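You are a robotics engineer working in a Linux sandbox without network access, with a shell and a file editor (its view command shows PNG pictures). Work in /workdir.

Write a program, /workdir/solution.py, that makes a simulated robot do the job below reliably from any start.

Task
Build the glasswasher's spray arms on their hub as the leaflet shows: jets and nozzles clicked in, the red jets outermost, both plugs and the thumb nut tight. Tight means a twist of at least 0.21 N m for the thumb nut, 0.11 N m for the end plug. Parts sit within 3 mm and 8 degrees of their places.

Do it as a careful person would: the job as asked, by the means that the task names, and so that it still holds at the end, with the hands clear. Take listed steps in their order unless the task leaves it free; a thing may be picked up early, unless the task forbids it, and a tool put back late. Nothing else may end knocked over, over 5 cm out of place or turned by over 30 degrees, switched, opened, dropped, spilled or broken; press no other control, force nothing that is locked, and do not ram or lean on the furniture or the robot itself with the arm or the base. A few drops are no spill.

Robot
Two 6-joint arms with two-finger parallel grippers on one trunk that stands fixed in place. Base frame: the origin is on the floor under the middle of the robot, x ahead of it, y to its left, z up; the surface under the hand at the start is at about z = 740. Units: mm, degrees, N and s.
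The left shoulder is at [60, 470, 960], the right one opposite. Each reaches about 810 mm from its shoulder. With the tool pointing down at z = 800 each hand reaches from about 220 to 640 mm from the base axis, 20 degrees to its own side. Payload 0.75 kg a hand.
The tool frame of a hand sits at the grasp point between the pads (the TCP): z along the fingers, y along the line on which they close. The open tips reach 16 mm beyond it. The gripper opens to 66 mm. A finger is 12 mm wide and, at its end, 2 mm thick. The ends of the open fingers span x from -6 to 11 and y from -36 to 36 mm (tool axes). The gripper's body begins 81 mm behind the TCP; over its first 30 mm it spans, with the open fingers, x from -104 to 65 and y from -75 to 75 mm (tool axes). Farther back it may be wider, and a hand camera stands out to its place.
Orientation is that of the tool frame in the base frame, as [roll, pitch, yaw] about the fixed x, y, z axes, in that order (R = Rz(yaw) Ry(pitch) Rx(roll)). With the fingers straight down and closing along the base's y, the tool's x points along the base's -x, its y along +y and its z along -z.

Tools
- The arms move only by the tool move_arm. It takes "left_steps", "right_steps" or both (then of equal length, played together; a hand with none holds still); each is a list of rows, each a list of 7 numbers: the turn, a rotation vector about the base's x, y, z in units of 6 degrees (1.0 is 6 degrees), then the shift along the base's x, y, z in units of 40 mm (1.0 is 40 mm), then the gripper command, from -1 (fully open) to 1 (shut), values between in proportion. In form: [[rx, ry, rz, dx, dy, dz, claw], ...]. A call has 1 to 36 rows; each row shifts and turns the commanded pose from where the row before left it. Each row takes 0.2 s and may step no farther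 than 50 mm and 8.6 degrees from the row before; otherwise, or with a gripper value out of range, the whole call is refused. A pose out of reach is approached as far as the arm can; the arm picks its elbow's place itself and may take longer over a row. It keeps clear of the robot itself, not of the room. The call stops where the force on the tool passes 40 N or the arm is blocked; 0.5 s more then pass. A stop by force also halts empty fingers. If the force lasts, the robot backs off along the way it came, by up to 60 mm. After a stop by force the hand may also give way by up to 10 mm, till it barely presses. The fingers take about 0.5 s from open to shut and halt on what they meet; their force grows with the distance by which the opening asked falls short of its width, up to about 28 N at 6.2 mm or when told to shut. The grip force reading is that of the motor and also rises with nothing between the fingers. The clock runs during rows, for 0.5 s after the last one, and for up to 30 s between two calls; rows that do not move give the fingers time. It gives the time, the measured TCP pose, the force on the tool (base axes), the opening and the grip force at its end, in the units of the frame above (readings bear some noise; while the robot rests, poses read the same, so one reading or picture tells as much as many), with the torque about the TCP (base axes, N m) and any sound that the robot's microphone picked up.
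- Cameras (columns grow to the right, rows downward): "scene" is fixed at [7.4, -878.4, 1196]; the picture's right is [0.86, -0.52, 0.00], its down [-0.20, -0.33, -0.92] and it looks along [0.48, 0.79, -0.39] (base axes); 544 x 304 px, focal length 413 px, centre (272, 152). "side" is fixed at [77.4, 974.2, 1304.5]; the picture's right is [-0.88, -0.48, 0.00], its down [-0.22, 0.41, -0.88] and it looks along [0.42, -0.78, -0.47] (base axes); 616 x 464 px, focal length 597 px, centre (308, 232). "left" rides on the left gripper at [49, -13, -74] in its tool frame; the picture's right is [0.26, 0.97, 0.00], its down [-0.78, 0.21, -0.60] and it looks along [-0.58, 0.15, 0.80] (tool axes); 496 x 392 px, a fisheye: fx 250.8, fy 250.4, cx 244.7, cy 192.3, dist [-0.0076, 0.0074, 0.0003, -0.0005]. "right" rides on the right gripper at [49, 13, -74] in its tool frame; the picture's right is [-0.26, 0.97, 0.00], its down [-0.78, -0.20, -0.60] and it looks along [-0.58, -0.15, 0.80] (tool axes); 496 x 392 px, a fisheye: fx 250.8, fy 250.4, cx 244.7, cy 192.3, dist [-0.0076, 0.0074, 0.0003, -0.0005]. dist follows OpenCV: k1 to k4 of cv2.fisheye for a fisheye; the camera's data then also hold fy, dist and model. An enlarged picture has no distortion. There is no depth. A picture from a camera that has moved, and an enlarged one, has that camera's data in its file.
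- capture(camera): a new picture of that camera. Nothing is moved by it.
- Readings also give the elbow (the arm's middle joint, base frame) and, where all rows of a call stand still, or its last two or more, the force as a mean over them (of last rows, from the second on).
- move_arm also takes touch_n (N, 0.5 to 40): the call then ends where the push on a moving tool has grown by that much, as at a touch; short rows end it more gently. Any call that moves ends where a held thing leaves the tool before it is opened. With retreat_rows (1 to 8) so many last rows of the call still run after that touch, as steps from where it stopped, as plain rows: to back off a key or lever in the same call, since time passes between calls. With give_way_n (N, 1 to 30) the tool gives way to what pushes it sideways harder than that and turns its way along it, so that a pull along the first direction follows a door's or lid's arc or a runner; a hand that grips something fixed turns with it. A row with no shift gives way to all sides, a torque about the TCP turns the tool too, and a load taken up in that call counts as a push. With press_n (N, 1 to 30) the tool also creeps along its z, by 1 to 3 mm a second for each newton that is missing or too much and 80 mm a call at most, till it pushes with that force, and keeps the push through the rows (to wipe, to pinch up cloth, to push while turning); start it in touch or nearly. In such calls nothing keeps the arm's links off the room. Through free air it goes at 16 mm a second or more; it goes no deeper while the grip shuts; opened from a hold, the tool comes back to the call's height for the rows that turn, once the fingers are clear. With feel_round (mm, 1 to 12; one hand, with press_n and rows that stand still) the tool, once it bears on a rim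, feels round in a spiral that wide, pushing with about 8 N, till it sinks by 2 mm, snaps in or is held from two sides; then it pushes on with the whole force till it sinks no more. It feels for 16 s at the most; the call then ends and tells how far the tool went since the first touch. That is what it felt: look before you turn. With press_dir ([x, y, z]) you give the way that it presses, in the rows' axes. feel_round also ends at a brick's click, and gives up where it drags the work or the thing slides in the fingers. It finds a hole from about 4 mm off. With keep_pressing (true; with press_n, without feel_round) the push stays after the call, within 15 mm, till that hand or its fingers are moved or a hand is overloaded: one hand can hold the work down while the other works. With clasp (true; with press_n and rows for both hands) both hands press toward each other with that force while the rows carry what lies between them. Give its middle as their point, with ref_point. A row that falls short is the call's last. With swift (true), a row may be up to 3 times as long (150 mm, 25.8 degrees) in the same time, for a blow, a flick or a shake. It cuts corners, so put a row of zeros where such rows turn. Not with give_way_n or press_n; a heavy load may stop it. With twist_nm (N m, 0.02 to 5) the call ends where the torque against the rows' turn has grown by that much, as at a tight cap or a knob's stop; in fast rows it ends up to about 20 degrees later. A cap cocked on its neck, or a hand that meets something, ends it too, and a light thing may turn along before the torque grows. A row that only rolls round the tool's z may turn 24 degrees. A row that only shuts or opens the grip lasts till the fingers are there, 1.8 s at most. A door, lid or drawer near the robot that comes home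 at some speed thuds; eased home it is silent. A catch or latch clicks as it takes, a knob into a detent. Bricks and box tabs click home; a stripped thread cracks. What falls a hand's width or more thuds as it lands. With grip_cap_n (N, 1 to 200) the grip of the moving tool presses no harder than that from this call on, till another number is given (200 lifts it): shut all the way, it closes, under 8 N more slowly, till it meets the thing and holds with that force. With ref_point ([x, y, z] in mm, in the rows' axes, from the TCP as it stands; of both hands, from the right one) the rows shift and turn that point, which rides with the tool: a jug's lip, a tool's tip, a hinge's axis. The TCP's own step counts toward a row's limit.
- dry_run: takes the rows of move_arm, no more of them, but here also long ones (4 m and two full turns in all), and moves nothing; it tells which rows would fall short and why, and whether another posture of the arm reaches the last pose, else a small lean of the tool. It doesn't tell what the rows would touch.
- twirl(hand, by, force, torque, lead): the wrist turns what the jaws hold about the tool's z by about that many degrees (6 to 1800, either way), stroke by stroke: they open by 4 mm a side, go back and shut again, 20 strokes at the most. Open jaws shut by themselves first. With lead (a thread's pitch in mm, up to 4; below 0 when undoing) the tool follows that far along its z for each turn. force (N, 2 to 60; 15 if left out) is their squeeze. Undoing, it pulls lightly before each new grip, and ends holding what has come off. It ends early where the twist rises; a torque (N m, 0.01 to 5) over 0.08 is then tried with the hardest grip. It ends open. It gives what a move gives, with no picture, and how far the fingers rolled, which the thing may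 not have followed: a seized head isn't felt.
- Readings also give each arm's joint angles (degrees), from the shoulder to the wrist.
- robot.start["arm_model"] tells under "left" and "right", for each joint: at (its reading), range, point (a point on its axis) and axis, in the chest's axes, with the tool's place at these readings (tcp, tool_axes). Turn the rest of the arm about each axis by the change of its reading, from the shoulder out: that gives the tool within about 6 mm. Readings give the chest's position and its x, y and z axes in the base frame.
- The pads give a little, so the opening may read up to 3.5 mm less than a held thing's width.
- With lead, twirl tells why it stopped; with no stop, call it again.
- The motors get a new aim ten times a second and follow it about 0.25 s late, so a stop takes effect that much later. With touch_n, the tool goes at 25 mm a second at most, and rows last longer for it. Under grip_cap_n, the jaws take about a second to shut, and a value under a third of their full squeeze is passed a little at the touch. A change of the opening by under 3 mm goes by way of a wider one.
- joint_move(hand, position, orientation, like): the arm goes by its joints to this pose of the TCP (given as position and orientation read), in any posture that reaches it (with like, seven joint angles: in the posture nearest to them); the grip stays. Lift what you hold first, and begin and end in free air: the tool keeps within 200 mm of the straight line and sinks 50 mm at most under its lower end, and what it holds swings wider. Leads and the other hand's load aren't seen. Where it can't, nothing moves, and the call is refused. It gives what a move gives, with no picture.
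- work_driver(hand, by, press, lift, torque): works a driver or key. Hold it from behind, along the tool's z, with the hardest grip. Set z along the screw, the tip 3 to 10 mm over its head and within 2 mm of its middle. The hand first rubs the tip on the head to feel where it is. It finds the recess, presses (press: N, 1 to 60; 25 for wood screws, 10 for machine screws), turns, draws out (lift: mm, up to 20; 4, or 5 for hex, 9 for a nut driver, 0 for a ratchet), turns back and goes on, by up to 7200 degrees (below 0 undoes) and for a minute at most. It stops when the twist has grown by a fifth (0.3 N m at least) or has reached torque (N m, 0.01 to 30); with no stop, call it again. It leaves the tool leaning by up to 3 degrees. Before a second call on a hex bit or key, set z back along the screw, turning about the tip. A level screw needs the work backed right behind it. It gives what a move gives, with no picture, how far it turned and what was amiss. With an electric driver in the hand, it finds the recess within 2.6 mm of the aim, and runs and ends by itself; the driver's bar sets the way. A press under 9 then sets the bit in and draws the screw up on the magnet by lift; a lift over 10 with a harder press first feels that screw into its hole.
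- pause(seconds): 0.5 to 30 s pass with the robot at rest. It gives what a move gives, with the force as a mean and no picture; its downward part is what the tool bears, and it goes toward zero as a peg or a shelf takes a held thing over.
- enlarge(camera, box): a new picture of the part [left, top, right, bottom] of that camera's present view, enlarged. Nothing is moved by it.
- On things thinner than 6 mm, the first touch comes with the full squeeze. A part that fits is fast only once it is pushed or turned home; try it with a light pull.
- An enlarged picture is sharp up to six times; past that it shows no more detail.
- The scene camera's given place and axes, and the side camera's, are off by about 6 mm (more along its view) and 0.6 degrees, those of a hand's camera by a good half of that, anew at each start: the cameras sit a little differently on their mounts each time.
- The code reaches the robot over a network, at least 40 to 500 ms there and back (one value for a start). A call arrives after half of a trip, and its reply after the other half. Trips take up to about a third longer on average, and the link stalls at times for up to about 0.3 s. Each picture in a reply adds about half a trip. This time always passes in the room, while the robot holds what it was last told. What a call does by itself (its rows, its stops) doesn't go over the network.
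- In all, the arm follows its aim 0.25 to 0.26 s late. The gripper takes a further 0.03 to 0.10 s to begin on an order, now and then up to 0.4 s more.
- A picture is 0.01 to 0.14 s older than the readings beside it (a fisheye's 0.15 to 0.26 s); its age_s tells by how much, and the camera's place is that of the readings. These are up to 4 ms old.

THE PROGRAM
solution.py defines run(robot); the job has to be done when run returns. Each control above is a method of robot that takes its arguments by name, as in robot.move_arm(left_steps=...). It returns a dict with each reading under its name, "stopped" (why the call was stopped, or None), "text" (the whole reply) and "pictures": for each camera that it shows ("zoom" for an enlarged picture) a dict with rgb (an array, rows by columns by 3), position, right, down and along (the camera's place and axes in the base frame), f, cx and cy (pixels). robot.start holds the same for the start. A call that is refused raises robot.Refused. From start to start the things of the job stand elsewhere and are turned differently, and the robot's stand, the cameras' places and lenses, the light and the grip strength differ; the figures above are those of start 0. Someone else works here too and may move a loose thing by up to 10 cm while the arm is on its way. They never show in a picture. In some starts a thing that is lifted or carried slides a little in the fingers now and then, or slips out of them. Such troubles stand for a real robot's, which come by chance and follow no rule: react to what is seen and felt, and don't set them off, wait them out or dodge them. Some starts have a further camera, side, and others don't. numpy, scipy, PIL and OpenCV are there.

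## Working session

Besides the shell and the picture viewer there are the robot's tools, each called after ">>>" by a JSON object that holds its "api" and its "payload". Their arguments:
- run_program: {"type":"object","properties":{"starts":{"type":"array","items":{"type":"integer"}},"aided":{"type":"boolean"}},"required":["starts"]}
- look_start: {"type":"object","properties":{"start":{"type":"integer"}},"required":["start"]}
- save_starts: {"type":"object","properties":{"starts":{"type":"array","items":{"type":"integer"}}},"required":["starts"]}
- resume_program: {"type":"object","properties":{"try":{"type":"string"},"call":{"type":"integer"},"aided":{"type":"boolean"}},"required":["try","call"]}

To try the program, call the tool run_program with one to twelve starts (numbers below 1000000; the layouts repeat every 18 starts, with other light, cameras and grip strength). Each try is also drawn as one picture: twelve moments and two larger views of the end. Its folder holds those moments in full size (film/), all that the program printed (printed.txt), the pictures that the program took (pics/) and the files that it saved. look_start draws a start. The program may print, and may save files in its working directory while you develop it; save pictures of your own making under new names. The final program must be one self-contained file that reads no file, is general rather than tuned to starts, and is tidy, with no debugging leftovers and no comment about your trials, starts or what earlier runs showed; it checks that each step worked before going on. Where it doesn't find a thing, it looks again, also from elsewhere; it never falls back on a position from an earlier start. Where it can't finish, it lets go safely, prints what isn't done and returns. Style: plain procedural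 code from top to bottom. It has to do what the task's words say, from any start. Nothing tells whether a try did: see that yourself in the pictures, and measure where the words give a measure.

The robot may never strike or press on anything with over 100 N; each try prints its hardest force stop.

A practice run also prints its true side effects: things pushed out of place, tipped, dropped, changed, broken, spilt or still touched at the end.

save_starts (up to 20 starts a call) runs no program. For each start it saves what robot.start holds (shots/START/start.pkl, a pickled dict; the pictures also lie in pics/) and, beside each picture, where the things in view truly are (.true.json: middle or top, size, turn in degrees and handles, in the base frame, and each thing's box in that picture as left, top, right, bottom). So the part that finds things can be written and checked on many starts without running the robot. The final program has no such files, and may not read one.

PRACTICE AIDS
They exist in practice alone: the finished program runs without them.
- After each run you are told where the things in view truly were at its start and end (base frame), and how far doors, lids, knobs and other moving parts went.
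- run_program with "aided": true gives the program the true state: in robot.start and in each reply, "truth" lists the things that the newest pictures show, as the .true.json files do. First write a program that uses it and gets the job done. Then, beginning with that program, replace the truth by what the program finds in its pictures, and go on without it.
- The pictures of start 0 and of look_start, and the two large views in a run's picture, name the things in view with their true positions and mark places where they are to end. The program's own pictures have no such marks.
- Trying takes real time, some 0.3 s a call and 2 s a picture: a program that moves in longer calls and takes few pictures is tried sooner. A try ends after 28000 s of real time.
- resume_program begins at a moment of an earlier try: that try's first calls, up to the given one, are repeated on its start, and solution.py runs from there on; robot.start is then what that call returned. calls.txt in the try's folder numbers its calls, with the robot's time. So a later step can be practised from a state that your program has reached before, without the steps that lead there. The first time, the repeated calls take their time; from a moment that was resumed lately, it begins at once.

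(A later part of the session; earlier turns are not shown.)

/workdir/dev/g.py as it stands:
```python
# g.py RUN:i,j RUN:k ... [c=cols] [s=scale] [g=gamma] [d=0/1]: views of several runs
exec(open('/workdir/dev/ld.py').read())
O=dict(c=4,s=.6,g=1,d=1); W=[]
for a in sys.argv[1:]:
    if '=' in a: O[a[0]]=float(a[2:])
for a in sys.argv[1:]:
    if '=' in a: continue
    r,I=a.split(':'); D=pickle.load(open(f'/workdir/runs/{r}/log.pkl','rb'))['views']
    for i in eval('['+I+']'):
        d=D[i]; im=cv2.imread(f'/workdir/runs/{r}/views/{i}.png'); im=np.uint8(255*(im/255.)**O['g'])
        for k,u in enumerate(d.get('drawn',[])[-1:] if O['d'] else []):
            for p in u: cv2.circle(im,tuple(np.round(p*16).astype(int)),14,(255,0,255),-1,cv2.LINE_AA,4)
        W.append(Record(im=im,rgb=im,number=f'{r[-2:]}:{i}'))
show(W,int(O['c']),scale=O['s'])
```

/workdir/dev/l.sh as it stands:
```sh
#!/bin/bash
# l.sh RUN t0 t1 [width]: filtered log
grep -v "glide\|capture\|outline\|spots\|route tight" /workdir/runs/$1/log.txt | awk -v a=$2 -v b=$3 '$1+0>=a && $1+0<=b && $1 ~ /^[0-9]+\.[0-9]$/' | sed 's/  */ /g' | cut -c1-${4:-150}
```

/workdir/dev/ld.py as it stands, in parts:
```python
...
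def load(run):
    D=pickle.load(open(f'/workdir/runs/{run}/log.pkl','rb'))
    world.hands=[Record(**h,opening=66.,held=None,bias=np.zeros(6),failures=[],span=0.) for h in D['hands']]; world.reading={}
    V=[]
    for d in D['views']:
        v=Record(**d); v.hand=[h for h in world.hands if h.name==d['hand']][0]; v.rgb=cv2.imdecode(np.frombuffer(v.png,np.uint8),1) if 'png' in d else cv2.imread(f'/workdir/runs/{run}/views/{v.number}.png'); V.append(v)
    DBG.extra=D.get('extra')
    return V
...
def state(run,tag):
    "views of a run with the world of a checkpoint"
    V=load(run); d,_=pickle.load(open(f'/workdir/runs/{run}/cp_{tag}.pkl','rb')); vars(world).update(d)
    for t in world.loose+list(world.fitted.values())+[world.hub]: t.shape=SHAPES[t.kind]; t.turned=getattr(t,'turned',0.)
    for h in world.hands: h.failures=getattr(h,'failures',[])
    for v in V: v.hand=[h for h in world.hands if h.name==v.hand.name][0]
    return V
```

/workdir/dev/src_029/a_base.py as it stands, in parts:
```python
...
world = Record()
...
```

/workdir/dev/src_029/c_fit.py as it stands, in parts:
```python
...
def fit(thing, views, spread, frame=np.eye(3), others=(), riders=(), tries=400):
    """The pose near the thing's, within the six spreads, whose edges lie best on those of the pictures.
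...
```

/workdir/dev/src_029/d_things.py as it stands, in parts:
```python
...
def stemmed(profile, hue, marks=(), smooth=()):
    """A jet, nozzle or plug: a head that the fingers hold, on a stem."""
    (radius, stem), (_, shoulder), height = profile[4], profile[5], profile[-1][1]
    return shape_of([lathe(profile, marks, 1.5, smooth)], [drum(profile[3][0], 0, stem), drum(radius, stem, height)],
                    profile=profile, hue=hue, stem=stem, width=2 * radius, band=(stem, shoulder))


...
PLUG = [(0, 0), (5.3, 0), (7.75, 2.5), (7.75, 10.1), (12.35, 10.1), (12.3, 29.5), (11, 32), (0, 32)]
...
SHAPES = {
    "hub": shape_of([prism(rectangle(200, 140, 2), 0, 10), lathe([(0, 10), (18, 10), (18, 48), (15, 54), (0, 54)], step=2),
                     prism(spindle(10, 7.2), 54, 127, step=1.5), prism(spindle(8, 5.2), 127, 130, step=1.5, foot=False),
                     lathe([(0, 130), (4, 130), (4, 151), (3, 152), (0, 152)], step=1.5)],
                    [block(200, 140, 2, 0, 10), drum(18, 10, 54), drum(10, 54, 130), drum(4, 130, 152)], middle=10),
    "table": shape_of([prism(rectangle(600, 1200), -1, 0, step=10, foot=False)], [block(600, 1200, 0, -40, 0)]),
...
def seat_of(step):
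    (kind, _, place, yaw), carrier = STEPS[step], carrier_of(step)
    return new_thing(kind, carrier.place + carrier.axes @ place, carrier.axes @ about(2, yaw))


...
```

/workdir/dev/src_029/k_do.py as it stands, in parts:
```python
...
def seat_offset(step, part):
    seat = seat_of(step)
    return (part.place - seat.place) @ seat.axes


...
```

```bash
cd /workdir; dev/l.sh 029_start36 141 480 175 | head -60
```

```text
 141.3 inspect blue jet v 29 [290.2 -0.8 738.8] d [-0. -0.6 -0.6] tilt 0.32 sup 0.94 0.85
 141.3 CHECKPOINT site call 80
 141.3 LEG 0 scrap screen [ 549.6 -277.1 741.8] right [ 30. 0. 336. 0.] to [408. 123.3 751.2] cost 2.05
 150.8 inspect scrap screen v 30 [ 549.9 -277.9 742. ] d [ 0.3 -0.7 0.2] tilt 0.03 sup 0.64 
 155.9 grip 46.1 33.2
 161.9 held v 31 [0.2 1. 0.1] [-0.1 0.2 0. ] sup 0.52
 161.9 carrier v 32 [408.5 127.4 740. ] d [0.5 4.1 0.8] [ 0.1 -0. -0.3] sup 0.25 196
 166.8 held v 34 [ 0.8 -0.3 -0.3] [ 0. 0.3 -0. ] sup 0.59
 174.2 inspect scrap screen v 35 [491.8 -79.3 737.6] d [ 0.8 0.2 -1.8] tilt 0.14 sup 0.71 
 174.2 SURVEY
 233.0 LEG 0 scrap screen [491.2 -80.1 738.1] right [30. 0. 12. 0.] to [408. 124.2 750.7] cost 2.02
 253.3 inspect scrap screen v 58 [491.7 -79.4 737.5] d [ 0.5 0.7 -0.6] tilt 0.18 sup 0.71 
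 257.5 grip 45.5 32.6
 262.8 STUCK right [59.3 72.6 12.8 1.2 69.8 -1.9] [59.4 75.8 0. 0.9 74.2 -1.8]
 265.2 STUCK right [59.5 74.3 9.7 0.7 71.5 -1.7] [59.4 75.8 0. 0.9 74.2 -1.8]
 270.1 held v 59 [-6.5 0.9 1.8] [ -0.4 -16.6 0.1] sup 0.6
 273.6 held v 60 [-0.6 0. 0.5] [ 0.2 -0.4 -0. ] sup 0.63
 280.0 inspect scrap screen v 61 [489.9 -80.3 737.1] d [ 0.8 0. -1.3] tilt 0.41 sup 0.64 
 280.0 LEG 0 scrap screen [489.9 -80.3 737.1] right [ 30. 0. 336. 0.] to [408. 124.2 750.7] cost 2.05
 283.2 inspect scrap screen v 62 [490.3 -80.8 737.6] d [ 0.4 -0.5 0.5] tilt 0.15 sup 0.71 
 287.4 grip 45.5 33.1
 289.3 LOST scrap screen [480.3 -83. 792.4]
 292.6 move_arm stopped in row 1 (right hand): the held thing left the tool; the commanded pose is now the measured one {'stopped in row 1 (right hand)': 'the held thing left 
 293.4 SURVEY
 352.4 LEG 0 scrap screen [483.8 -81.7 738.1] right [30. 0. 12. 0.] to [407.9 123.9 750.6] cost 2.0
 371.1 inspect scrap screen v 85 [484.2 -80.8 737.8] d [ 0.4 0.9 -0.3] tilt 0.14 sup 0.71 
 375.4 grip 45.5 33.0
 380.4 STUCK right [59.4 69.8 14.8 0.9 68.5 -1.7] [59.4 71.5 8.5 1. 70. -2. ]
 382.8 STUCK right [59.5 71.2 13.9 0.9 68.4 -1.8] [59.4 71.5 8.5 1. 70. -2. ]
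 387.4 held v 86 [-2.3 1.3 1.2] [-0.6 -4.6 0.3] sup 0.5
 394.0 inspect scrap screen v 87 [489.5 -81.6 737.9] d [0.4 0. 0.1] tilt 0.09 sup 0.6 
 394.0 LEG 0 scrap screen [489.5 -81.6 737.9] right [ 30. 0. 312. 0.] to [407.9 123.9 750.6] cost 2.01
 397.8 inspect scrap screen v 88 [490.6 -82. 737.6] d [ 1.1 -0.3 -0.4] tilt 0.19 sup 0.71 
 402.8 grip 44.9 33.0
 407.8 STUCK right [59.4 72.8 9.6 0.9 71.2 -1.7] [59.4 71.7 8.3 1. 70.1 -2. ]
 410.2 held v 89 [-0.8 0.8 -0. ] [-0.1 -0.3 0.1] sup 0.54
 410.2 carrier v 90 [406.8 121.8 739.1] d [-1.1 -2.1 0.6] [ 0. -0. -0.1] sup 0.3 117
 417.7 at 33 0 [ 3.2 0.4 38.6] [1.6 4.4 2.7]
 419.3 at 0 0 [5.6 0.3 9.3] [1.8 2.3 2.2]
 420.5 at -1 2 [5.3 0.2 5.5] [-1.3 -1. 3. ]
 424.1 at -1 3 wiggle [3.6 0.6 0.9] [-0.5 0.2 2.2]
 427.9 carrier v 92 [407.4 126. 739.6] d [0.6 4.2 0.4] [-0. -0.2 -0.1] sup 0.58 350
 427.9 seated? 0 v 94 [-0.6 -0.6 -0.6] tilt 0.14 sup 0.64
 427.9 CHECKPOINT 0 call 245
 427.9 LEG 1 bearing ring [692.6 559.6 739.3] left [22.5 3.5 12. 0. ] to [407.2 126. 793.6] cost 1.12
 438.3 inspect bearing ring v 95 [693.3 560.6 738.9] d [ 0.7 1. -0.4] tilt 0.77 sup 0.68 0.8
 444.5 grip 38.6 32.6
 450.7 held v 96 [-0.9 1.2 -0.1] [ 0.2 1.8 -0.1] sup 0.69
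 450.7 carrier v 97 [407.5 122.7 739.3] d [ 0.1 -3.4 -0.2] [-0.1 0.2 0.1] sup 0.66 635
 456.9 at 67 0 [-0.3 0.3 68.6] [ 0.7 -1.6 2.6]
 458.9 at 0 0 [-0. -1. 1.1] [ 0. -1.2 2.4]
 462.8 carrier v 99 [407.3 123. 739.4] d [-0.2 0.4 0.1] [-0.1 -0.1 -0. ] sup 0.65 496
 462.8 seated? 1 v 101 [ 0.1 -0.3 -0.1] tilt 0.66 sup 0.71
 462.8 CHECKPOINT 1 call 270
 462.8 LEG 2 wash arm [507.3 304.8 746.8] left [ 0. 0. 180. 0.] to [407.2 123.2 805.4] cost 0.34
 467.4 inspect wash arm v 102 [507. 305.7 746.6] d [-0.4 0.9 -0.2] tilt 0.17 sup 0.91 
 472.4 grip 45.5 33.6
 478.7 held v 103 [0.1 0.9 0.2] [ 0.4 -0.5 0.1] sup 0.7
 478.7 carrier v 104 [408.1 124.4 738.9] d [ 0.8 1.3 -0.5] [0. 0. 0.1] sup 0.55 144
```

```bash
cd /workdir; python3 dev/g.py 029_start32:118,119,120,124,125,126,151,152,153,160 029_start36:32,33,90,91,59 c=5 s=.5; for d in runs/029_start*; do echo -n "${d##*t}: "; for k in 3 4; do grep -B1 "CHECKPOINT $k " $d/log.txt | head -1 | sed 's/.*\[\(.*\)\].*/\1/' | awk '{printf "tight %s ", $3}';  grep "seated? $k " $d/log.txt | tail -2 | head -1 | sed 's/.*\[\(.*\)\].*/\1/' | awk '{printf "(rest %s) ", $3}'; done; grep -B1 "thread start" $d/log.txt | grep entered | sed 's/.*\[\(.*\)\].*/\1/' | awk '{printf "e%s ", $3}'; grep -B1 "CHECKPOINT 18 " $d/log.txt | head -1 | sed 's/.*\[\(.*\)\].*/\1/' | awk '{printf "nut %s ", $3}'; echo; done
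```

```text
27: 
28: tight 1.6 (rest 6.2) tight 2.5 (rest 7.5) e6.4 e5.3 e7.7 nut 0.5 
29: tight -0.4 (rest 5.3) tight 3.7 (rest 6.5) e5.2 e5.4 e8.5 nut 0.4 
30: tight 0.4 (rest 4.8) tight 1.3 (rest 6.1) e5.2 e5.4 e8.8 nut 0.5 
31: tight 2.3 (rest 6.5) tight 1.8 (rest 6.1) e5.4 e6.5 e7.9 nut 0.6 
32: tight 2.5 (rest 5.8) tight 2.1 (rest 6.5) e6.4 e5. e8.1 nut 0.6 
33: tight 2. (rest 6.2) tight 1.3 (rest 6.3) e4.8 e6.7 e7.6 nut 0.9 
34: tight 1. (rest 5.1) tight 1.9 (rest 5.5) e0.6 e5.8 e8.2 nut 0.8 
35: tight 0.6 (rest 5.5) tight 1.9 (rest 6.1) e5. e6.6 e8.5 nut 1.1 
36: tight 2.7 (rest 6.4) tight 3.4 (rest 6.8) e5.5 e5.3 e8.7 nut 0.4 
37: tight 0.4 (rest 5.9) tight 2.4 (rest 6.2) e6.4 e4.2 e8.4 nut 0.7 
40: tight 3.1 (rest 7.4) tight 2.5 (rest 6.4) e-2.6 e6.6 e8.3 nut 0.2 
```

View /workdir/dev/o.png

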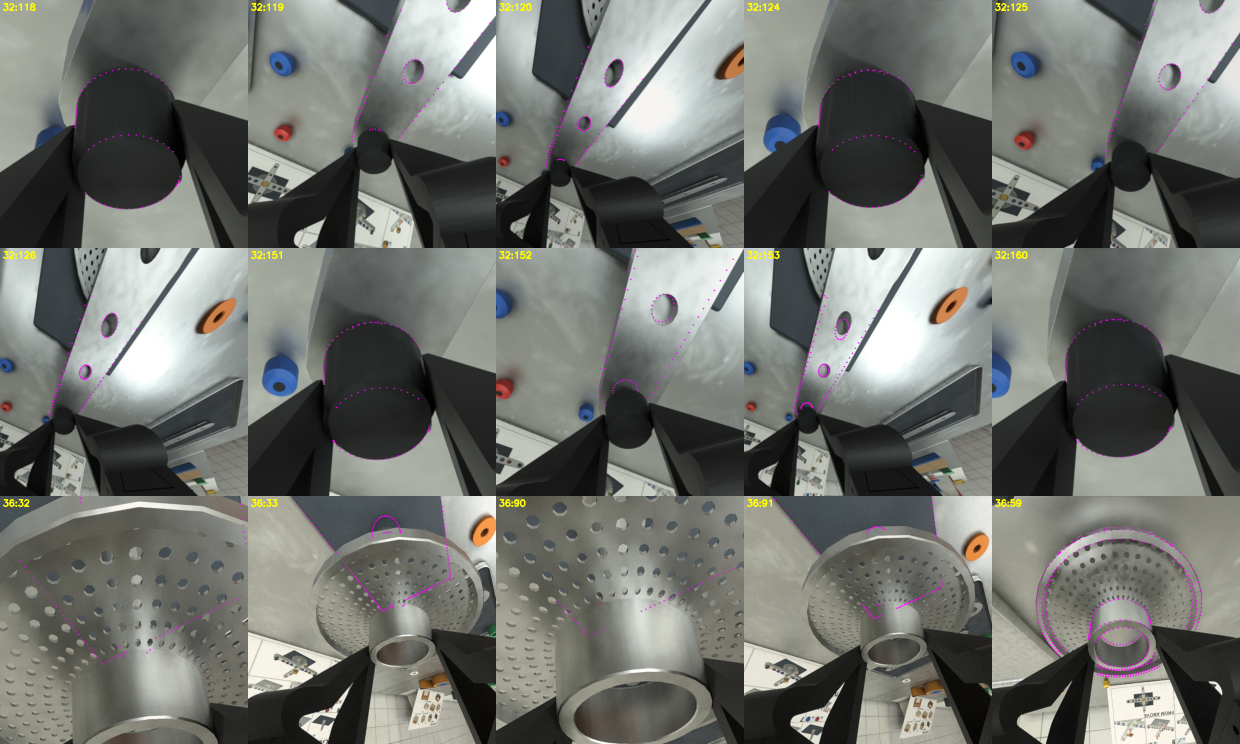

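```bash
cd /workdir; dev/l.sh 029_start32 1403 1700 150 | grep -v "twist\|stroke \|carrier" | head -44; echo; dev/l.sh 029_start37 877 1260 150 | grep -v "twist\|stroke " | head -90
```

```text
1403.2 seated? 9 v 272 [-0.3 0. -0. ] tilt 0.03 sup 0.91
1403.2 CHECKPOINT 9 call 823
1403.2 LEG None blue jet [ 545.8 -362.3 752.8] right [ 0. 1.5 144. -90. ] to [ 520. -428.6 753. ] cost 11.09
1415.5 inspect blue jet v 273 [ 546.1 -362.8 752.8] d [ 0.3 -0.5 -0. ] tilt 91.44 sup 0.61 0.81
1421.2 grip 21.9 30.9
1428.3 held v 274 [-2.4 1.1 0.9] [ 1.1 -0. 1. ] sup 0.67
1436.3 inspect blue jet v 275 [ 514.9 -428. 752.4] d [-3.8 0.4 0.2] tilt 92.26 sup 0.55 0.91
1436.3 LEG 10 blue jet [ 514.9 -428. 752.4] right [45. 3.5 60. 0. ] to [ 472.1 -263.9 818.3] cost 8.45
1449.1 inspect blue jet v 276 [ 515.4 -429.2 749.7] d [ 0.6 -1.1 -2.7] tilt 90.33 sup 0.71 0.89
1449.1 LEG None blue jet [ 515.4 -429.2 749.7] right [ 0. 1.5 144. -90. ] to [ 510. -428.6 753. ] cost 10.7
1460.0 inspect blue jet v 277 [ 515.1 -427.9 751.9] d [-0.4 1.2 2.2] tilt 92.08 sup 0.53 0.91
1467.8 grip 21.9 31.1
1470.6 held v 278 [ 0.9 1.1 -0.2] [ 0.7 0. -0.5] sup 0.66
1478.8 inspect blue jet v 279 [ 512.1 -428. 753. ] d [2.7 0.4 1. ] tilt 91.67 sup 0.58 0.91
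1478.8 LEG 10 blue jet [ 512.1 -428. 753. ] right [45. 3.5 60. 0. ] to [ 472.1 -263.9 818.3] cost 6.46
1491.7 inspect blue jet v 280 [ 512.8 -429.3 749.5] d [ 0.7 -1.3 -3.5] tilt 90.17 sup 0.71 0.89
1491.7 LEG None blue jet [ 512.8 -429.3 749.5] right [ 0. 1.5 144. -90. ] to [ 510. -428.6 753. ] cost 10.7
1503.7 inspect blue jet v 281 [ 511.7 -428. 752.3] d [-1.1 1.4 2.8] tilt 91.75 sup 0.55 0.91
1509.7 grip 21.9 31.2
1512.5 held v 282 [0.2 1.1 0.7] [ 1.2 0.2 -0.3] sup 0.54
1519.8 inspect blue jet v 283 [ 509.3 -428.3 752.2] d [-0.3 -0.4 0. ] tilt 91.67 sup 0.57 0.9
1519.8 LEG 10 blue jet [ 509.3 -428.3 752.2] right [45. 3.5 60. 0. ] to [ 472.1 -263.9 818.3] cost 8.38
1531.2 inspect blue jet v 284 [ 510. -429.3 749.4] d [ 0.7 -1.1 -2.9] tilt 90.14 sup 0.72 0.88
1531.2 LEG None blue jet [ 510. -429.3 749.4] right [ 0. 1.5 144. -90. ] to [ 510. -428.6 753. ] cost 10.7
1541.6 inspect blue jet v 285 [ 509.5 -427.9 751.8] d [-0.6 1.4 2.4] tilt 91.85 sup 0.52 0.91
1547.8 grip 21.9 31.1
1550.6 held v 286 [-0.1 1. 0. ] [1.2 0.1 0.3] sup 0.6
1557.9 inspect blue jet v 287 [ 509.5 -426.6 752.4] d [-0.7 0.1 -0.7] tilt 92.03 sup 0.56 0.91
1557.9 LEG 10 blue jet [ 509.5 -426.6 752.4] right [45. 3.5 60. 0. ] to [ 472.1 -263.9 818.3] cost 8.42
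1569.8 inspect blue jet v 288 [ 510.3 -427.7 749.7] d [ 0.8 -1.1 -2.8] tilt 90.23 sup 0.71 0.89
1569.8 LEG None blue jet [ 510.3 -427.7 749.7] right [ 0. 1.5 144. -90. ] to [ 510. -428.6 753. ] cost 10.7
1582.2 inspect blue jet v 289 [ 509.5 -426.6 752.1] d [-0.8 1.2 2.4] tilt 91.68 sup 0.54 0.9
1589.9 grip 21.9 31.2
1592.7 held v 290 [0.1 1.2 1.2] [ 1.4 0. -0.2] sup 0.66
1599.7 inspect blue jet v 291 [ 509.7 -428.4 752. ] d [-0.2 0.3 0.8] tilt 92.04 sup 0.55 0.92
1599.7 LEG 10 blue jet [ 509.7 -428.4 752. ] right [45. 3.5 60. 0. ] to [ 472.1 -263.9 818.3] cost 8.43
1611.7 inspect blue jet v 292 [ 509.9 -429.7 749.2] d [ 0.2 -1.3 -2.8] tilt 90.16 sup 0.7 0.89
1611.7 LEG None blue jet [ 509.9 -429.7 749.2] right [ 0. 1.5 144. -90. ] to [ 510. -428.6 753. ] cost 10.7
1622.4 inspect blue jet v 293 [ 509.3 -428.1 751.7] d [-0.6 1.6 2.5] tilt 91.52 sup 0.55 0.91
1629.7 grip 21.9 30.7
1632.5 held v 294 [0.3 1. 0.5] [ 1. -0. 1.3] sup 0.62
1640.5 inspect blue jet v 295 [ 508.1 -428.9 752.4] d [ 0.1 -0. 0.1] tilt 91.99 sup 0.56 0.91
1640.5 LEG 10 blue jet [ 508.1 -428.9 752.4] right [45. 3.5 60. 0. ] to [ 472.1 -263.9 818.3] cost 8.42
1652.8 inspect blue jet v 296 [ 508.6 -430.3 749.3] d [ 0.5 -1.4 -3.1] tilt 90.12 sup 0.72 0.88

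 877.3 carrier v 116 [398.4 55.1 809.5] d [0.1 0.4 0.7] [ 0.1 -0.2 -0. ] sup 0.82 474
 877.3 seated? 7 v 118 [0.4 0.3 1. ] tilt 0.59 sup 0.9
 877.3 CHECKPOINT 7 call 459
 877.3 LEG 8 blue jet [ 366. -262. 744.] right [ 30. 3.5 336. 0. ] to [403.8 102.8 823.1] cost 1.88
 884.0 inspect blue jet v 119 [ 366.3 -261.3 741. ] d [ 0.3 0.7 -3. ] tilt 0.76 sup 0.52 0.85
 891.9 grip 16.5 32.9
 899.2 held v 120 [-3.3 0.4 4.8] [ 0.4 -12.2 -0.1] sup 0.3
 903.9 held v 121 [ 1.5 -0.2 -4.7] [-0.2 -1.6 0.1] sup 0.4
 912.7 inspect blue jet v 122 [ 490.7 -110.2 738. ] d [ 0.8 0.2 -3.7] tilt 0.6 sup 0.67 0.91
 912.7 LEG 8 blue jet [ 490.7 -110.2 738. ] right [ 30. 3.5 348. 0. ] to [403.8 102.8 823.1] cost 1.48
 917.5 inspect blue jet v 123 [ 490.6 -110. 738. ] d [-0. 0.2 0. ] tilt 1.0 sup 0.64 0.86
 924.7 grip 16.5 33.2
 930.3 held v 124 [-4.9 0.6 4.7] [ -0.7 -14.4 0.2] sup 0.29
 930.3 carrier v 125 [398. 55.3 810.6] d [-0.5 0.2 1.8] [0.5 0. 0.1] sup 0.77 450
 937.3 at 0 0 [1.6 0.2 3. ] [0. 1.3 1.4]
 938.3 at 0 3 [1.6 0.4 1.4] [4.4 7.8 4.1]
 941.5 at 0 3 wiggle [-0.2 0.5 1.1] [-4.1 -5.8 6.8]
 941.5 held v 127 [-0.3 0.3 -0.5] [ 0. -0.3 -0. ] sup 0.33
 941.5 carrier v 128 [397.9 55.2 811.1] d [-0. -0. 0.5] [-2. 0.2 -0.2] sup 0.82 446
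 941.5 entered? [-0.7 0.9 2.8] tilt 2.36
 945.2 at 0 6 [ 0.3 -0.3 2.5] [-2.5 -4.9 13. ]
 945.2 held v 130 [ 1.3 0.2 -3.1] [-0.4 28.6 0.7] sup 0.23
 945.2 carrier v 131 [398. 55.3 810.9] d [ 0.1 0.1 -0.3] [-0.1 0.2 -0.8] sup 0.83 438
 945.2 entered? [0.1 0.5 2.9] tilt 0.51
 948.5 at 0 8 [1.1 0.2 2.6] [-2.6 -5. 15.8]
 948.5 held v 133 [-5.8 1.1 0.6] [-0.6 26. 0.8] sup 0.25
 948.5 carrier v 134 [398. 55.4 810.9] d [-0. 0. 0.] [-0.1 0.1 -0.4] sup 0.83 433
 948.5 entered? [1. 0.5 2.6] tilt 0.39
 951.7 at 0 11 [1.1 0.6 2.8] [ 5.6 8.7 13.3]
 951.7 held v 136 [-3.5 0.7 0.3] [ 1. -16.6 -0.2] sup 0.25
 951.7 carrier v 137 [398.1 55.2 810.9] d [ 0.1 -0.2 -0. ] [-0. -0. 0.2] sup 0.82 432
 951.7 entered? [1.3 0.6 2.9] tilt 0.27
 958.3 carrier v 139 [398.2 56.4 810.2] d [0.1 1.2 1.4] [ 0.5 0.1 -0.2] sup 0.81 764
 958.3 seated? 8 v 141 [-0.2 0.9 2.1] tilt 3.17 sup 0.49
 958.3 PRESS 8 left [ 7.5 0. 312. 0. ] 0.04
 970.7 carrier v 142 [399.5 57.3 808.9] d [1.3 0.9 0.1] [-0.3 -0.3 -0.5] sup 0.72 530
 970.7 seated? 8 v 144 [-1.1 0.6 3.1] tilt 2.84 sup 0.6
 984.8 move_arm stopped in row 4 (left hand): the force on the tool passed its limit at 43 N (the readings are from after the stop); the commanded pos
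 990.9 carrier v 145 [399.5 57.2 808.9] d [ 0. -0.1 0.1] [-0.3 -0.2 -0.6] sup 0.7 554
 990.9 seated? 8 v 147 [-4.9 -4.7 3.3] tilt 0.2 sup 0.64
 990.9 LEG 8 blue jet [405.4 103.9 825.2] left [ 7.5 3.5 252. 0. ] to [406.8 104.7 822.2] cost 0.62
 996.2 inspect blue jet v 148 [410.8 99.9 825.8] d [ 5.5 -4. 0.6] tilt 0.92 sup 0.64 0.92
 996.2 LEG 8 blue jet [410.8 99.9 825.8] left [ 7.5 3.5 180. 0. ] to [406.8 104.7 822.2] cost 0.6
1001.0 inspect blue jet v 149 [410.1 98.9 825.3] d [-0.8 -1. -0.5] tilt 0.93 sup 0.59 0.92
1001.0 carrier v 150 [399.1 56.9 808.9] d [-0.4 -0.3 0.1] [-0.2 0. 0.2] sup 0.68 1050
1001.0 seated? 8 v 152 [-4.8 -4.6 3.1] tilt 0.31 sup 0.6
1010.6 grip 16.5 33.4
1013.8 held v 153 [ 3. 0.9 -1.9] [ 0.4 8. -0.1] sup 0.29
1013.8 carrier v 154 [399.3 57.3 809. ] d [0.3 0.4 0.2] [-0.3 -0. -0.1] sup 0.71 483
1020.8 at 0 0 [-0.2 -0.3 2.7] [-0.2 0.9 3.5]
1021.8 at 0 3 [ 0.2 -0.6 1. ] [-2.6 3.4 6.7]
1025.0 at 0 3 wiggle [ 0.5 -0.2 1. ] [-2.6 2.1 6. ]
1025.0 held v 156 [-3.2 0.7 0.8] [ 0.7 0.6 -0.1] sup 0.17
1025.0 carrier v 157 [399.4 57.1 809. ] d [ 0. -0.1 0. ] [-1.9 0.4 0.1] sup 0.69 359
1025.0 entered? [ 0.1 -0.3 2.6] tilt 2.19
1028.6 at 0 6 [-0.2 -0.5 2.7] [ 2.6 -2.4 8.6]
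1028.6 held v 159 [-3.9 0.7 2. ] [ 1.3 -0.1 -0.2] sup 0.18
1028.6 carrier v 160 [399.4 57.1 809.5] d [ 0.1 -0.1 0.5] [-0.4 0.1 -0. ] sup 0.67 367
1028.6 entered? [-0.3 -0.4 2.6] tilt 0.7
1031.6 at 0 8 [ 0.1 -0.4 2.3] [-1.9 1.8 17.5]
1031.6 held v 162 [-1.5 0.6 -1.6] [ 0.3 1.1 -0. ] sup 0.21
1031.6 carrier v 163 [399.5 57. 809.6] d [ 0.1 -0.1 0.1] [-0.3 0.1 -0. ] sup 0.66 367
1031.6 entered? [ 0.1 -0.2 2.4] tilt 0.22
1034.5 at 0 11 [ 0.3 -0.6 2. ] [-0.4 0.9 22. ]
1034.5 held v 165 [-3.8 0.6 1.3] [ 0.9 0.4 -0.1] sup 0.21
1034.5 carrier v 166 [399.6 57.3 809.5] d [ 0. 0.3 -0. ] [-0.1 0. -0.1] sup 0.65 367
1034.5 entered? [-0.1 -0.6 2.1] tilt 0.13
1041.5 carrier v 168 [399.3 57. 809.2] d [-0.3 -0.4 0.4] [-0.2 -0.1 0.1] sup 0.7 489
1041.5 seated? 8 v 170 [ 1.7 -2.1 2.9] tilt 9.92 sup 0.58
1041.5 LEG 8 blue jet [407. 104.9 823.3] left [ 7.5 3.5 252. 0. ] to [406.4 104.5 822.5] cost 0.66
1047.5 inspect blue jet v 171 [408.9 107.1 825.3] d [1.8 2.2 2. ] tilt 10.21 sup 0.63 0.9
1047.5 LEG 8 blue jet [408.9 107.1 825.3] left [ 7.5 3.5 168. 0. ] to [406.4 104.5 822.5] cost 0.63
1052.7 inspect blue jet v 172 [408.7 106.2 825.4] d [-0.1 -0.9 0.1] tilt 10.34 sup 0.58 0.94
1052.7 carrier v 173 [399.4 57.4 808.8] d [0.1 0.4 0. ] [-0.3 -0.2 -0.1] sup 0.7 1051
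1052.7 seated? 8 v 175 [ 1.6 -2.1 3.3] tilt 9.96 sup 0.57
1060.1 grip 16.5 32.8
1064.0 held v 176 [ 3.5 -0. -3.8] [ 0.8 8.4 -0.2] sup 0.28
1064.0 carrier v 177 [399. 57.5 809. ] d [-0.3 0.1 0.2] [-0.2 0.1 0.7] sup 0.69 486
1071.8 at 0 0 [ 0.1 -0.6 2.4] [-1.4 1.4 4. ]
1072.8 at 0 3 [ 0.1 -1. 1.1] [-1.3 1.3 10. ]
1076.0 at 0 3 wiggle [0.7 0. 1.3] [-3.4 2.1 7.3]
1076.0 held v 179 [-3.5 0.3 0.7] [ 0.7 1.6 -0.1] sup 0.25
1076.0 carrier v 180 [399.4 57.1 809. ] d [ 0.4 -0.4 -0. ] [-1.8 0. -0.2] sup 0.67 360
1076.0 entered? [0.6 0.6 2.9] tilt 1.78
1079.4 at 0 6 [0.2 0.5 2.5] [ 1.3 -1.5 7.9]
1079.4 held v 182 [-4. 0.5 1.7] [ 0.6 -0.4 -0.1] sup 0.17
1079.4 carrier v 183 [399.3 57.2 809.6] d [-0.2 0.1 0.6] [-0.3 0. 0.5] sup 0.63 360
1079.4 entered? [-0. -0.1 2.2] tilt 0.4
1082.5 at 0 8 [ 1. -0. 2.] [-4.5 4.1 17.5]
1082.5 held v 185 [-3.4 0.5 0.3] [ 1.1 1.3 -0.2] sup 0.25
```

```bash
cd /workdir; python3 dev/g.py 029_start37:119,120,122,124,141,144,147,148,153,170 029_start32:273,275,276,277,296 c=5 s=.5; dev/l.sh 029_start37 1085 1350 150 | grep -v "carrier\| at \|held\|entered"
```

```text
1092.3 seated? 8 v 193 [ 1.6 -2.1 2.9] tilt 9.64 sup 0.57
1092.3 LEG 8 blue jet [407.1 104.9 823.7] left [ 7.5 3.5 168. 0. ] to [406.3 104.6 822.3] cost 0.63
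1095.7 inspect blue jet v 194 [408.7 105.9 825.5] d [1.6 0.9 1.8] tilt 9.92 sup 0.57 0.88
1095.7 LEG 8 blue jet [408.7 105.9 825.5] left [ 7.5 3.5 168. 0. ] to [406.3 104.6 822.3] cost 0.61
1100.7 inspect blue jet v 195 [408.7 106.1 825.7] d [-0.1 0.2 0.2] tilt 9.92 sup 0.56 0.91
1100.7 seated? 8 v 198 [ 1.5 -2.1 2.9] tilt 9.63 sup 0.54
1109.4 grip 16.2 33.4
1142.4 seated? 8 v 216 [0.9 0.1 2.4] tilt 2.93 sup 0.53
1142.4 PRESS 8 left [ 7.5 0. 348. 0. ] 0.08
1146.1 seated? 8 v 219 [1.4 0.1 2.5] tilt 3.78 sup 0.6
1166.8 seated? 8 v 222 [-4.7 2.6 0.8] tilt 6.34 sup 0.13
1166.8 LEG 8 blue jet [406.4 106.7 825.5] left [ 0. 3.5 288. 0. ] to [405.6 105.4 822.8] cost 0.62
1172.8 inspect blue jet v 223 [403.2 109.4 849.6] d [-3.2 2.8 24.1] tilt 163.31 sup 0.0 0.08
1177.3 inspect blue jet v 224 [403.9 108.7 851.4] d [-2.4 2.1 25.9] tilt 171.87 sup 0.0 0.08
1177.3 SURVEY
1247.3 LEG 8 blue jet [650. 180. 740.] left [ 30. 3.5 336. 0. ] to [405.8 104.8 821.2] cost 1.29
1265.5 inspect blue jet v 247 [639.6 175.6 752.5] d [-10.4 -4.4 12.5] tilt 89.88 sup 0.64 0.86
1265.5 LEG 8 blue jet [ 336. -396. 740.] right [ 30. 3.5 300. 0. ] to [405.8 104.8 821.2] cost 2.01
1281.2 inspect blue jet v 248 [ 336.3 -396. 741.8] d [ 0.3 -0. 1.8] tilt 0.39 sup 0.8 0.84
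1289.3 grip 16.5 33.4
1305.6 move_arm {'heard': 'snap'}
1310.3 seated? 8 v 254 [ 0.4 -0. -0.1] tilt 0.08 sup 0.83
1310.3 CHECKPOINT 8 call 750
1310.3 LEG 9 blue jet [ 366. -312. 744.] right [0. 3.5 0. 0. ] to [390.8 -24.5 823.3] cost 0.67
1322.8 inspect blue jet v 255 [ 366.9 -311.2 746.4] d [0.9 0.8 2.4] tilt 0.52 sup 0.93 0.84
1329.9 grip 16.5 33.5
1345.5 move_arm {'heard': 'snap'}
```

View /workdir/dev/o.png

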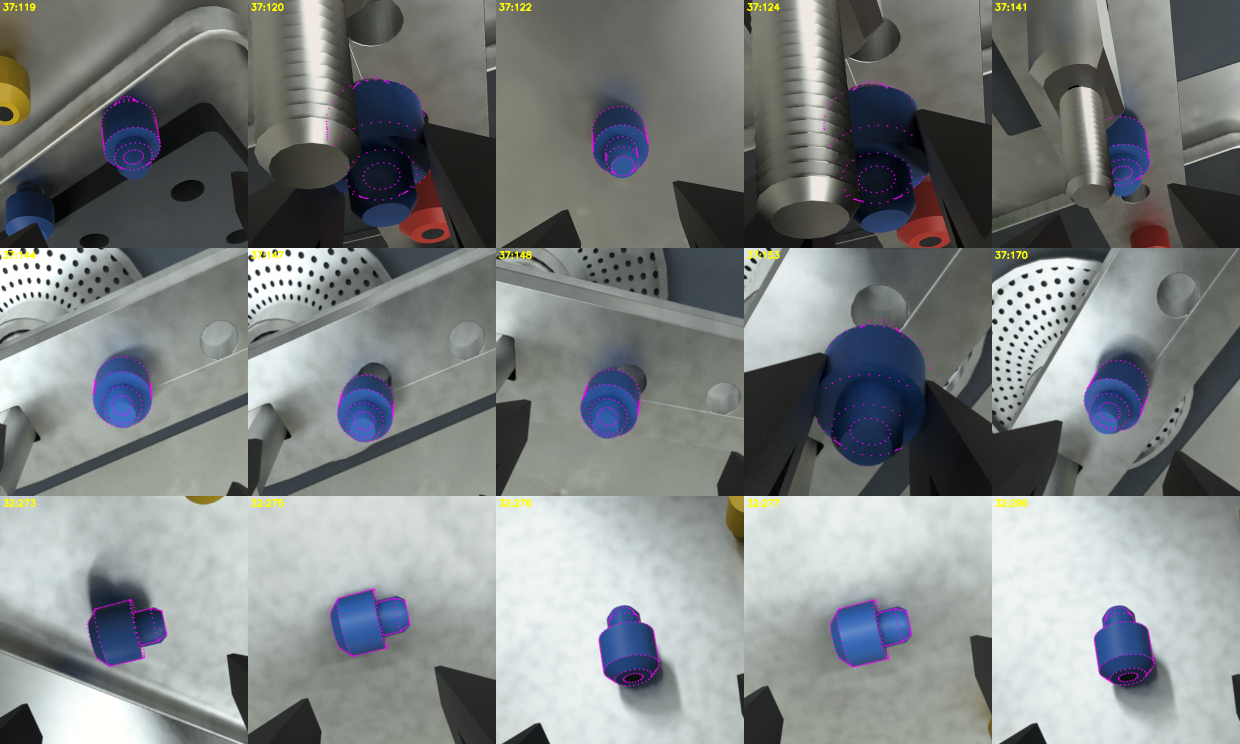

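```bash
cd /workdir; dev/l.sh 029_start34 120 380 150 | head -24; echo; dev/l.sh 029_start34 891 1060 150 | grep -v "carrier\| at " | head -16; echo; dev/l.sh 029_start33 917 945 150 | head; echo; grep -B6 -A2 "passed its\|blocked" runs/029_start31/log.txt | sed 's/  */ /g' | cut -c1-140; echo; dev/l.sh 029_start35 1175 1316 110 | grep -v "carrier\|held" | tail -42
```

```text
 120.1 inspect red jet v 24 [ 519. -509.9 743.6] d [ 0. 0. -1.] tilt 0.5 sup 0.84 0.85
 120.1 CHECKPOINT site call 51
 120.1 LEG 0 scrap screen [ 561.4 -618.4 743.6] right [30. 0. 24. 0.] to [ 476.3 -296.4 752.3] cost 1.39
 124.0 inspect scrap screen v 25 [ 562.5 -616.1 742.9] d [ 1.2 2.3 -0.7] tilt 0.11 sup 0.59 
 129.1 grip 46.0 23.1
 134.6 held v 26 [-0.2 1.1 0.5] [-0.2 0.6 0.1] sup 0.53
 134.6 carrier v 27 [ 476. -295.9 740.8] d [-0.2 0.5 0.5] [-0. -0. 0.1] sup 0.24 215
 142.3 held v 29 [ 0.7 -1. -0.5] [-0.1 0. -0.1] sup 0.42
 149.7 inspect scrap screen v 30 [ 549.7 -590.7 742.7] d [-0.1 -0.3 -0.8] tilt 0.16 sup 0.55 
 149.7 SURVEY
 214.9 LEG 0 scrap screen [ 547.8 -589.8 744.1] right [ 30. 0. 300. 0.] to [ 475.8 -296.4 752.1] cost 1.44
 235.0 inspect scrap screen v 53 [ 549.7 -590.8 742.8] d [ 1.8 -1. -1.3] tilt 0.11 sup 0.54 
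 240.0 grip 45.2 23.1
 247.8 held v 54 [-1. 1.2 1.1] [ 0.1 0.3 -0.1] sup 0.52
 247.8 carrier v 55 [ 475.9 -295.6 740.5] d [0.1 0.8 0.4] [0. 0. 0.1] sup 0.24 201
 253.7 held v 57 [ 0. -0. -0.9] [ 0.1 0.1 -0.1] sup 0.49
 261.3 inspect scrap screen v 58 [ 549. -590.3 742.4] d [ 0.4 0. -0.5] tilt 0.21 sup 0.57 
 261.3 SURVEY
 326.3 LEG 0 scrap screen [ 547.7 -591.2 744.2] right [ 30. 0. 300. 0.] to [ 475.9 -296.3 752.1] cost 1.44
 348.7 inspect scrap screen v 81 [ 549.2 -592.5 742.9] d [ 1.5 -1.3 -1.3] tilt 0.21 sup 0.52 
 353.7 grip 45.2 22.8
 361.5 held v 82 [-1.3 0.9 0.4] [ 0.2 0.5 -0.2] sup 0.53
 361.5 carrier v 83 [ 475.8 -295.7 740.6] d [-0.1 0.5 0.5] [-0. 0. 0.2] sup 0.27 204
 369.3 at 33 0 [-0.4 -0.1 32.7] [0.2 0. 0.7]

 891.3 seated? 5 v 170 [ 0.5 -0.1 0.2] tilt 0.21 sup 0.88
 891.3 CHECKPOINT 5 call 469
 891.3 LEG 6 red jet [ 518. -510. 744.] right [7.5 3.5 0. 0. ] to [ 529.1 -197.5 820.6] cost 0.48
 895.6 inspect red jet v 171 [ 518.6 -513. 744.5] d [ 0.6 -3. 0.5] tilt 6.04 sup 0.0 0.07
 899.6 inspect red jet v 172 [ 516.1 -509.5 743.7] d [-1.9 0.5 -0.3] tilt 4.5 sup 0.0 0.07
 899.6 SURVEY
 964.9 LEG 6 red jet [ 560. -558. 744.] right [ 15. 3.5 348. 0. ] to [ 528.7 -197.8 819.2] cost 0.47
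 983.5 inspect red jet v 195 [ 553.9 -548. 751.7] d [-6.1 10. 7.7] tilt 90.42 sup 0.58 0.92
 983.5 LEG None red jet [ 553.9 -548. 751.7] right [ 90. 0. 312. 0.] to [291.9 -61.9 749. ] cost 10.45
 994.3 inspect red jet v 196 [ 553.5 -548.4 751.3] d [-0.3 -0.4 -0.4] tilt 90.32 sup 0.58 0.93
 999.2 grip 16.8 23.0
1006.3 held v 197 [ 1.3 0.4 -3.2] [-0. 1.8 -0.4] sup 0.44
1014.4 inspect red jet v 198 [295.2 -62. 746.8] d [ 4.2 1. -3.5] tilt 89.98 sup 0.56 0.92
1014.4 LEG 6 red jet [295.2 -62. 746.8] right [ 37.5 3.5 312. 6. ] to [ 528.7 -197.8 819.2] cost 4.47
1020.2 inspect red jet v 199 [293.8 -60.8 747. ] d [-1.4 1.2 0.2] tilt 89.73 sup 0.75 0.83
1024.8 UNSETTLED 10.89

 921.1 inspect rinse arm v 163 [489.7 340.6 748.4] d [ 1.4 1.2 -0. ] tilt 0.47 sup 0.9 
 925.2 grip 35.7 24.0
 928.8 move_arm stopped in row 9 (left hand): the held thing left the tool; the commanded pose is now the measured one {'stopped in row 9 (left hand)'
 929.5 LOST rinse arm [465.3 232. 913. ]
 933.5 SURVEY

 167.5 glide [1.5 1.6 2.5] F [-4.9 1.2 1.4] 
 168.4 glide [ 0.5 0.5 -0.5] F [1.1 1. 0.9] 
 169.6 glide [-0.2 -0.1 0.7] F [-5.3 2.3 1. ] 
 171.0 grip 35.6 26.8
 172.6 glide [2. 6.3 0.5] F [18.2 2.2 0.3] [-12. -0.5 -0. ]
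 174.1 glide [3.5 9.3 0.8] F [18.8 5.3 -0.4] [-12.8 -3. -0. ]
 175.8 move_arm stopped in row 5 (left hand): the arm was blocked; the commanded pose is now the measured one {'stopped in row 5 (left hand)
 176.6 glide [2.1 6.4 0.6] F [0.8 0.3 0.3] [-14.2 -6.8 -0. ]
 181.0 glide [-0.7 -1.9 -0.6] F [ 3.7 -1.2 -2.3] 

1179.3 entered? [ 0.3 -0.4 6.2] tilt 4.48
1179.3 RETRY 16
1189.4 at 0 0 [ 0.6 -1.8 1.6] [-0.3 1. 2.1]
1190.5 at 0 3 [ 0.7 -1.7 0.9] [3.1 2.5 1.5]
1193.8 at 0 3 wiggle [ 0.7 -1.5 -0.8] [3. 1.3 2.2]
1193.8 entered? [ 0.4 -0.1 6.3] tilt 3.79
1193.8 RETRY 16
1203.1 at 0 0 [-4. 0.4 2.1] [-0.2 1.3 3.9]
1204.2 at 0 3 [-3.9 -0. 0.4] [2.6 2.1 6.2]
1207.6 at 0 3 wiggle [-1.7 -0.4 -1.2] [2.1 1. 6.2]
1207.6 entered? [-2.7 0.9 7.3] tilt 4.55
1207.6 RETRY 16
1216.1 at 0 0 [4.3 0.5 1.2] [ 0.2 -0.7 2.5]
1217.0 at 0 3 [ 4.1 0.4 -0.1] [-1. -1.1 3.9]
1220.0 at 0 3 wiggle [ 4.3 1. -0.3] [0.6 1.2 3.3]
1220.0 entered? [3.7 0.2 7.7] tilt 4.73
1220.0 RETRY 16
1231.2 at 0 0 [-4.8 -0.1 2. ] [0.7 0.1 2.3]
1232.3 at 0 3 [-4.4 -0.2 -0.6] [1.3 0.8 6.4]
1235.5 at 0 3 wiggle [-3.3 -0.8 -1.5] [ 1.1 -0.3 5.7]
1235.5 entered? [-4.2 -0.3 7.6] tilt 5.06
1235.5 RETRY 16
1251.7 inspect nozzle v 211 [ 341.6 -170. 742.8] d [ 0.5 -0.4 -0.4] tilt 0.76 sup 0.82 0.87
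1251.7 LEG 16 nozzle [ 341.6 -170. 742.8] right [ 0. 3.5 168. 0. ] to [ 391. -251.9 856.9] cost 0.59
1253.7 inspect nozzle v 212 [ 341.7 -170.1 742.5] d [ 0.1 -0.1 -0.4] tilt 0.71 sup 0.82 0.87
1260.9 grip 12.5 32.7
1273.2 at 0 0 [0.2 0.5 1.1] [-0.6 0.9 2.4]
1274.2 at 0 3 [ 0.5 0.5 -1.3] [ 0.3 -0.5 4. ]
1277.5 at 0 3 wiggle [ 0.3 0.5 -1.4] [0.9 1.8 3.5]
1277.5 entered? [0.2 0.5 4. ] tilt 6.15
1281.6 at 0 6 [-0. 0.4 -0.7] [3.8 2.8 5.8]
1281.6 entered? [-0. 0.4 2.1] tilt 1.53
1284.7 at 0 8 [ 0.1 0.3 -1.1] [5.9 2.1 6.3]
1284.7 entered? [ 0.1 0.3 -0.4] tilt 0.57
1287.3 at 0 11 [-0.1 0.2 -2.4] [6.6 3.5 7.9]
1287.3 entered? [ 0.1 0.3 -1. ] tilt 0.61
1293.5 seated? 16 v 230 [-0.2 0.2 -0.8] tilt 0.33 sup 0.85
1293.5 PRESS 16 right [7.5 0. 0. 0. ] 0.08
1297.2 seated? 16 v 233 [ 0.1 0.1 -0.3] tilt 0.34 sup 0.86
1315.9 seated? 16 v 236 [ 0.3 0.1 -0.4] tilt 0.33 sup 0.88
1315.9 CHECKPOINT 16 call 775
1315.9 LEG None thrust washer [522. 362. 740.] left [ 7.5 0. 348. 0. ] to [350. 0. 740.] cost 4.46
```

```bash
cd /workdir; python3 - <<'E'
import json,glob
for f in glob.glob('shots/0/pics/*scene*.true.json'):
    T=json.load(open(f)); T=T if isinstance(T,list) else T.get('things',T)
    for t in T:
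        if 'plug' in t['name'] or 'ring' in t['name']: print(t)
E
cat > /tmp/t3.py <<'E'
exec(open('/workdir/dev/ld.py').read())
import re
def log(*a): pass
P0=np.array(PLUG,float)
def variant(r,h,top): return [(0, 0), (5.3, 0), (7.75, 2.5), (7.75, 10.1), (r, 10.1), (r-.05, h-2.5), (top, h), (0, h)]
R={}
for s in (28,29,30,31,32,33,34,35,36,37,40):
  run=f'029_start{s}'; L=open(f'/workdir/runs/{run}/log.txt').read()
  for k in (3,4):
    V=state(run,str(k)); n=int(re.findall(rf'seated\? {k} v (\d+)',L)[-1]); v=V[n]
    for name in ((12.35,32,11),(12.5,32,11.1),(12.55,32,11.15),(12.55,32.4,11.15),(12.6,32,11.3)):
        SHAPES['end plug']=stemmed(variant(*name),'black',smooth=[5]); seat=seat_of(k)
        r=fit(seat,[v],[1.2,1.2,2.5,2,2,0],seat.axes,[world.hub,world.fitted[2]],tries=440)
        R.setdefault(name,[]).append(np.r_[seat_offset(k,r),r.support])
for k,r in R.items(): print(k,np.mean(r,0).round(2),np.std(r,0).round(2)*10,np.mean(r,0)[3])
E
python3 /tmp/t3.py
```

```text
{'name': 'bearing ring', 'centre': [695.0, 560.0, 746.0], 'size': [40.0, 40.0, 12.0], 'yaw': -22.0, 'tilt': 0, 'foot_top_z': [740.0, 752.0], 'box': [224, 97, 234, 103]}
{'name': 'end plug', 'centre': [414.0, -117.0, 756.0], 'size': [25.0, 25.0, 32.0], 'yaw': 150.0, 'tilt': 0, 'foot_top_z': [740.0, 772.0], 'box': [244, 171, 255, 187]}
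{'name': 'end plug', 'centre': [522.0, -437.0, 756.0], 'size': [25.0, 25.0, 32.0], 'yaw': 15.0, 'tilt': 0, 'foot_top_z': [740.0, 772.0], 'box': [375, 221, 390, 241]}
(12.35, 32, 11) [-0.7 -0.   1.9  0.8] [10.1  5.7 10.1  0.6] 0.8409938863337193
(12.5, 32, 11.1) [-0.3 -0.   0.8  0.8] [10.4  4.3  9.5  0.6] 0.8377437976965013
(12.55, 32, 11.15) [-0.1 -0.   0.3  0.8] [10.4  4.1  9.4  0.6] 0.837459547422204
(12.55, 32.4, 11.15) [-0.  -0.  -0.   0.8] [10.6  3.8  9.5  0.6] 0.8466676799930106
(12.6, 32, 11.3) [-0.  -0.  -0.5  0.8] [10.9  3.7  9.8  0.5] 0.845578158140849
```

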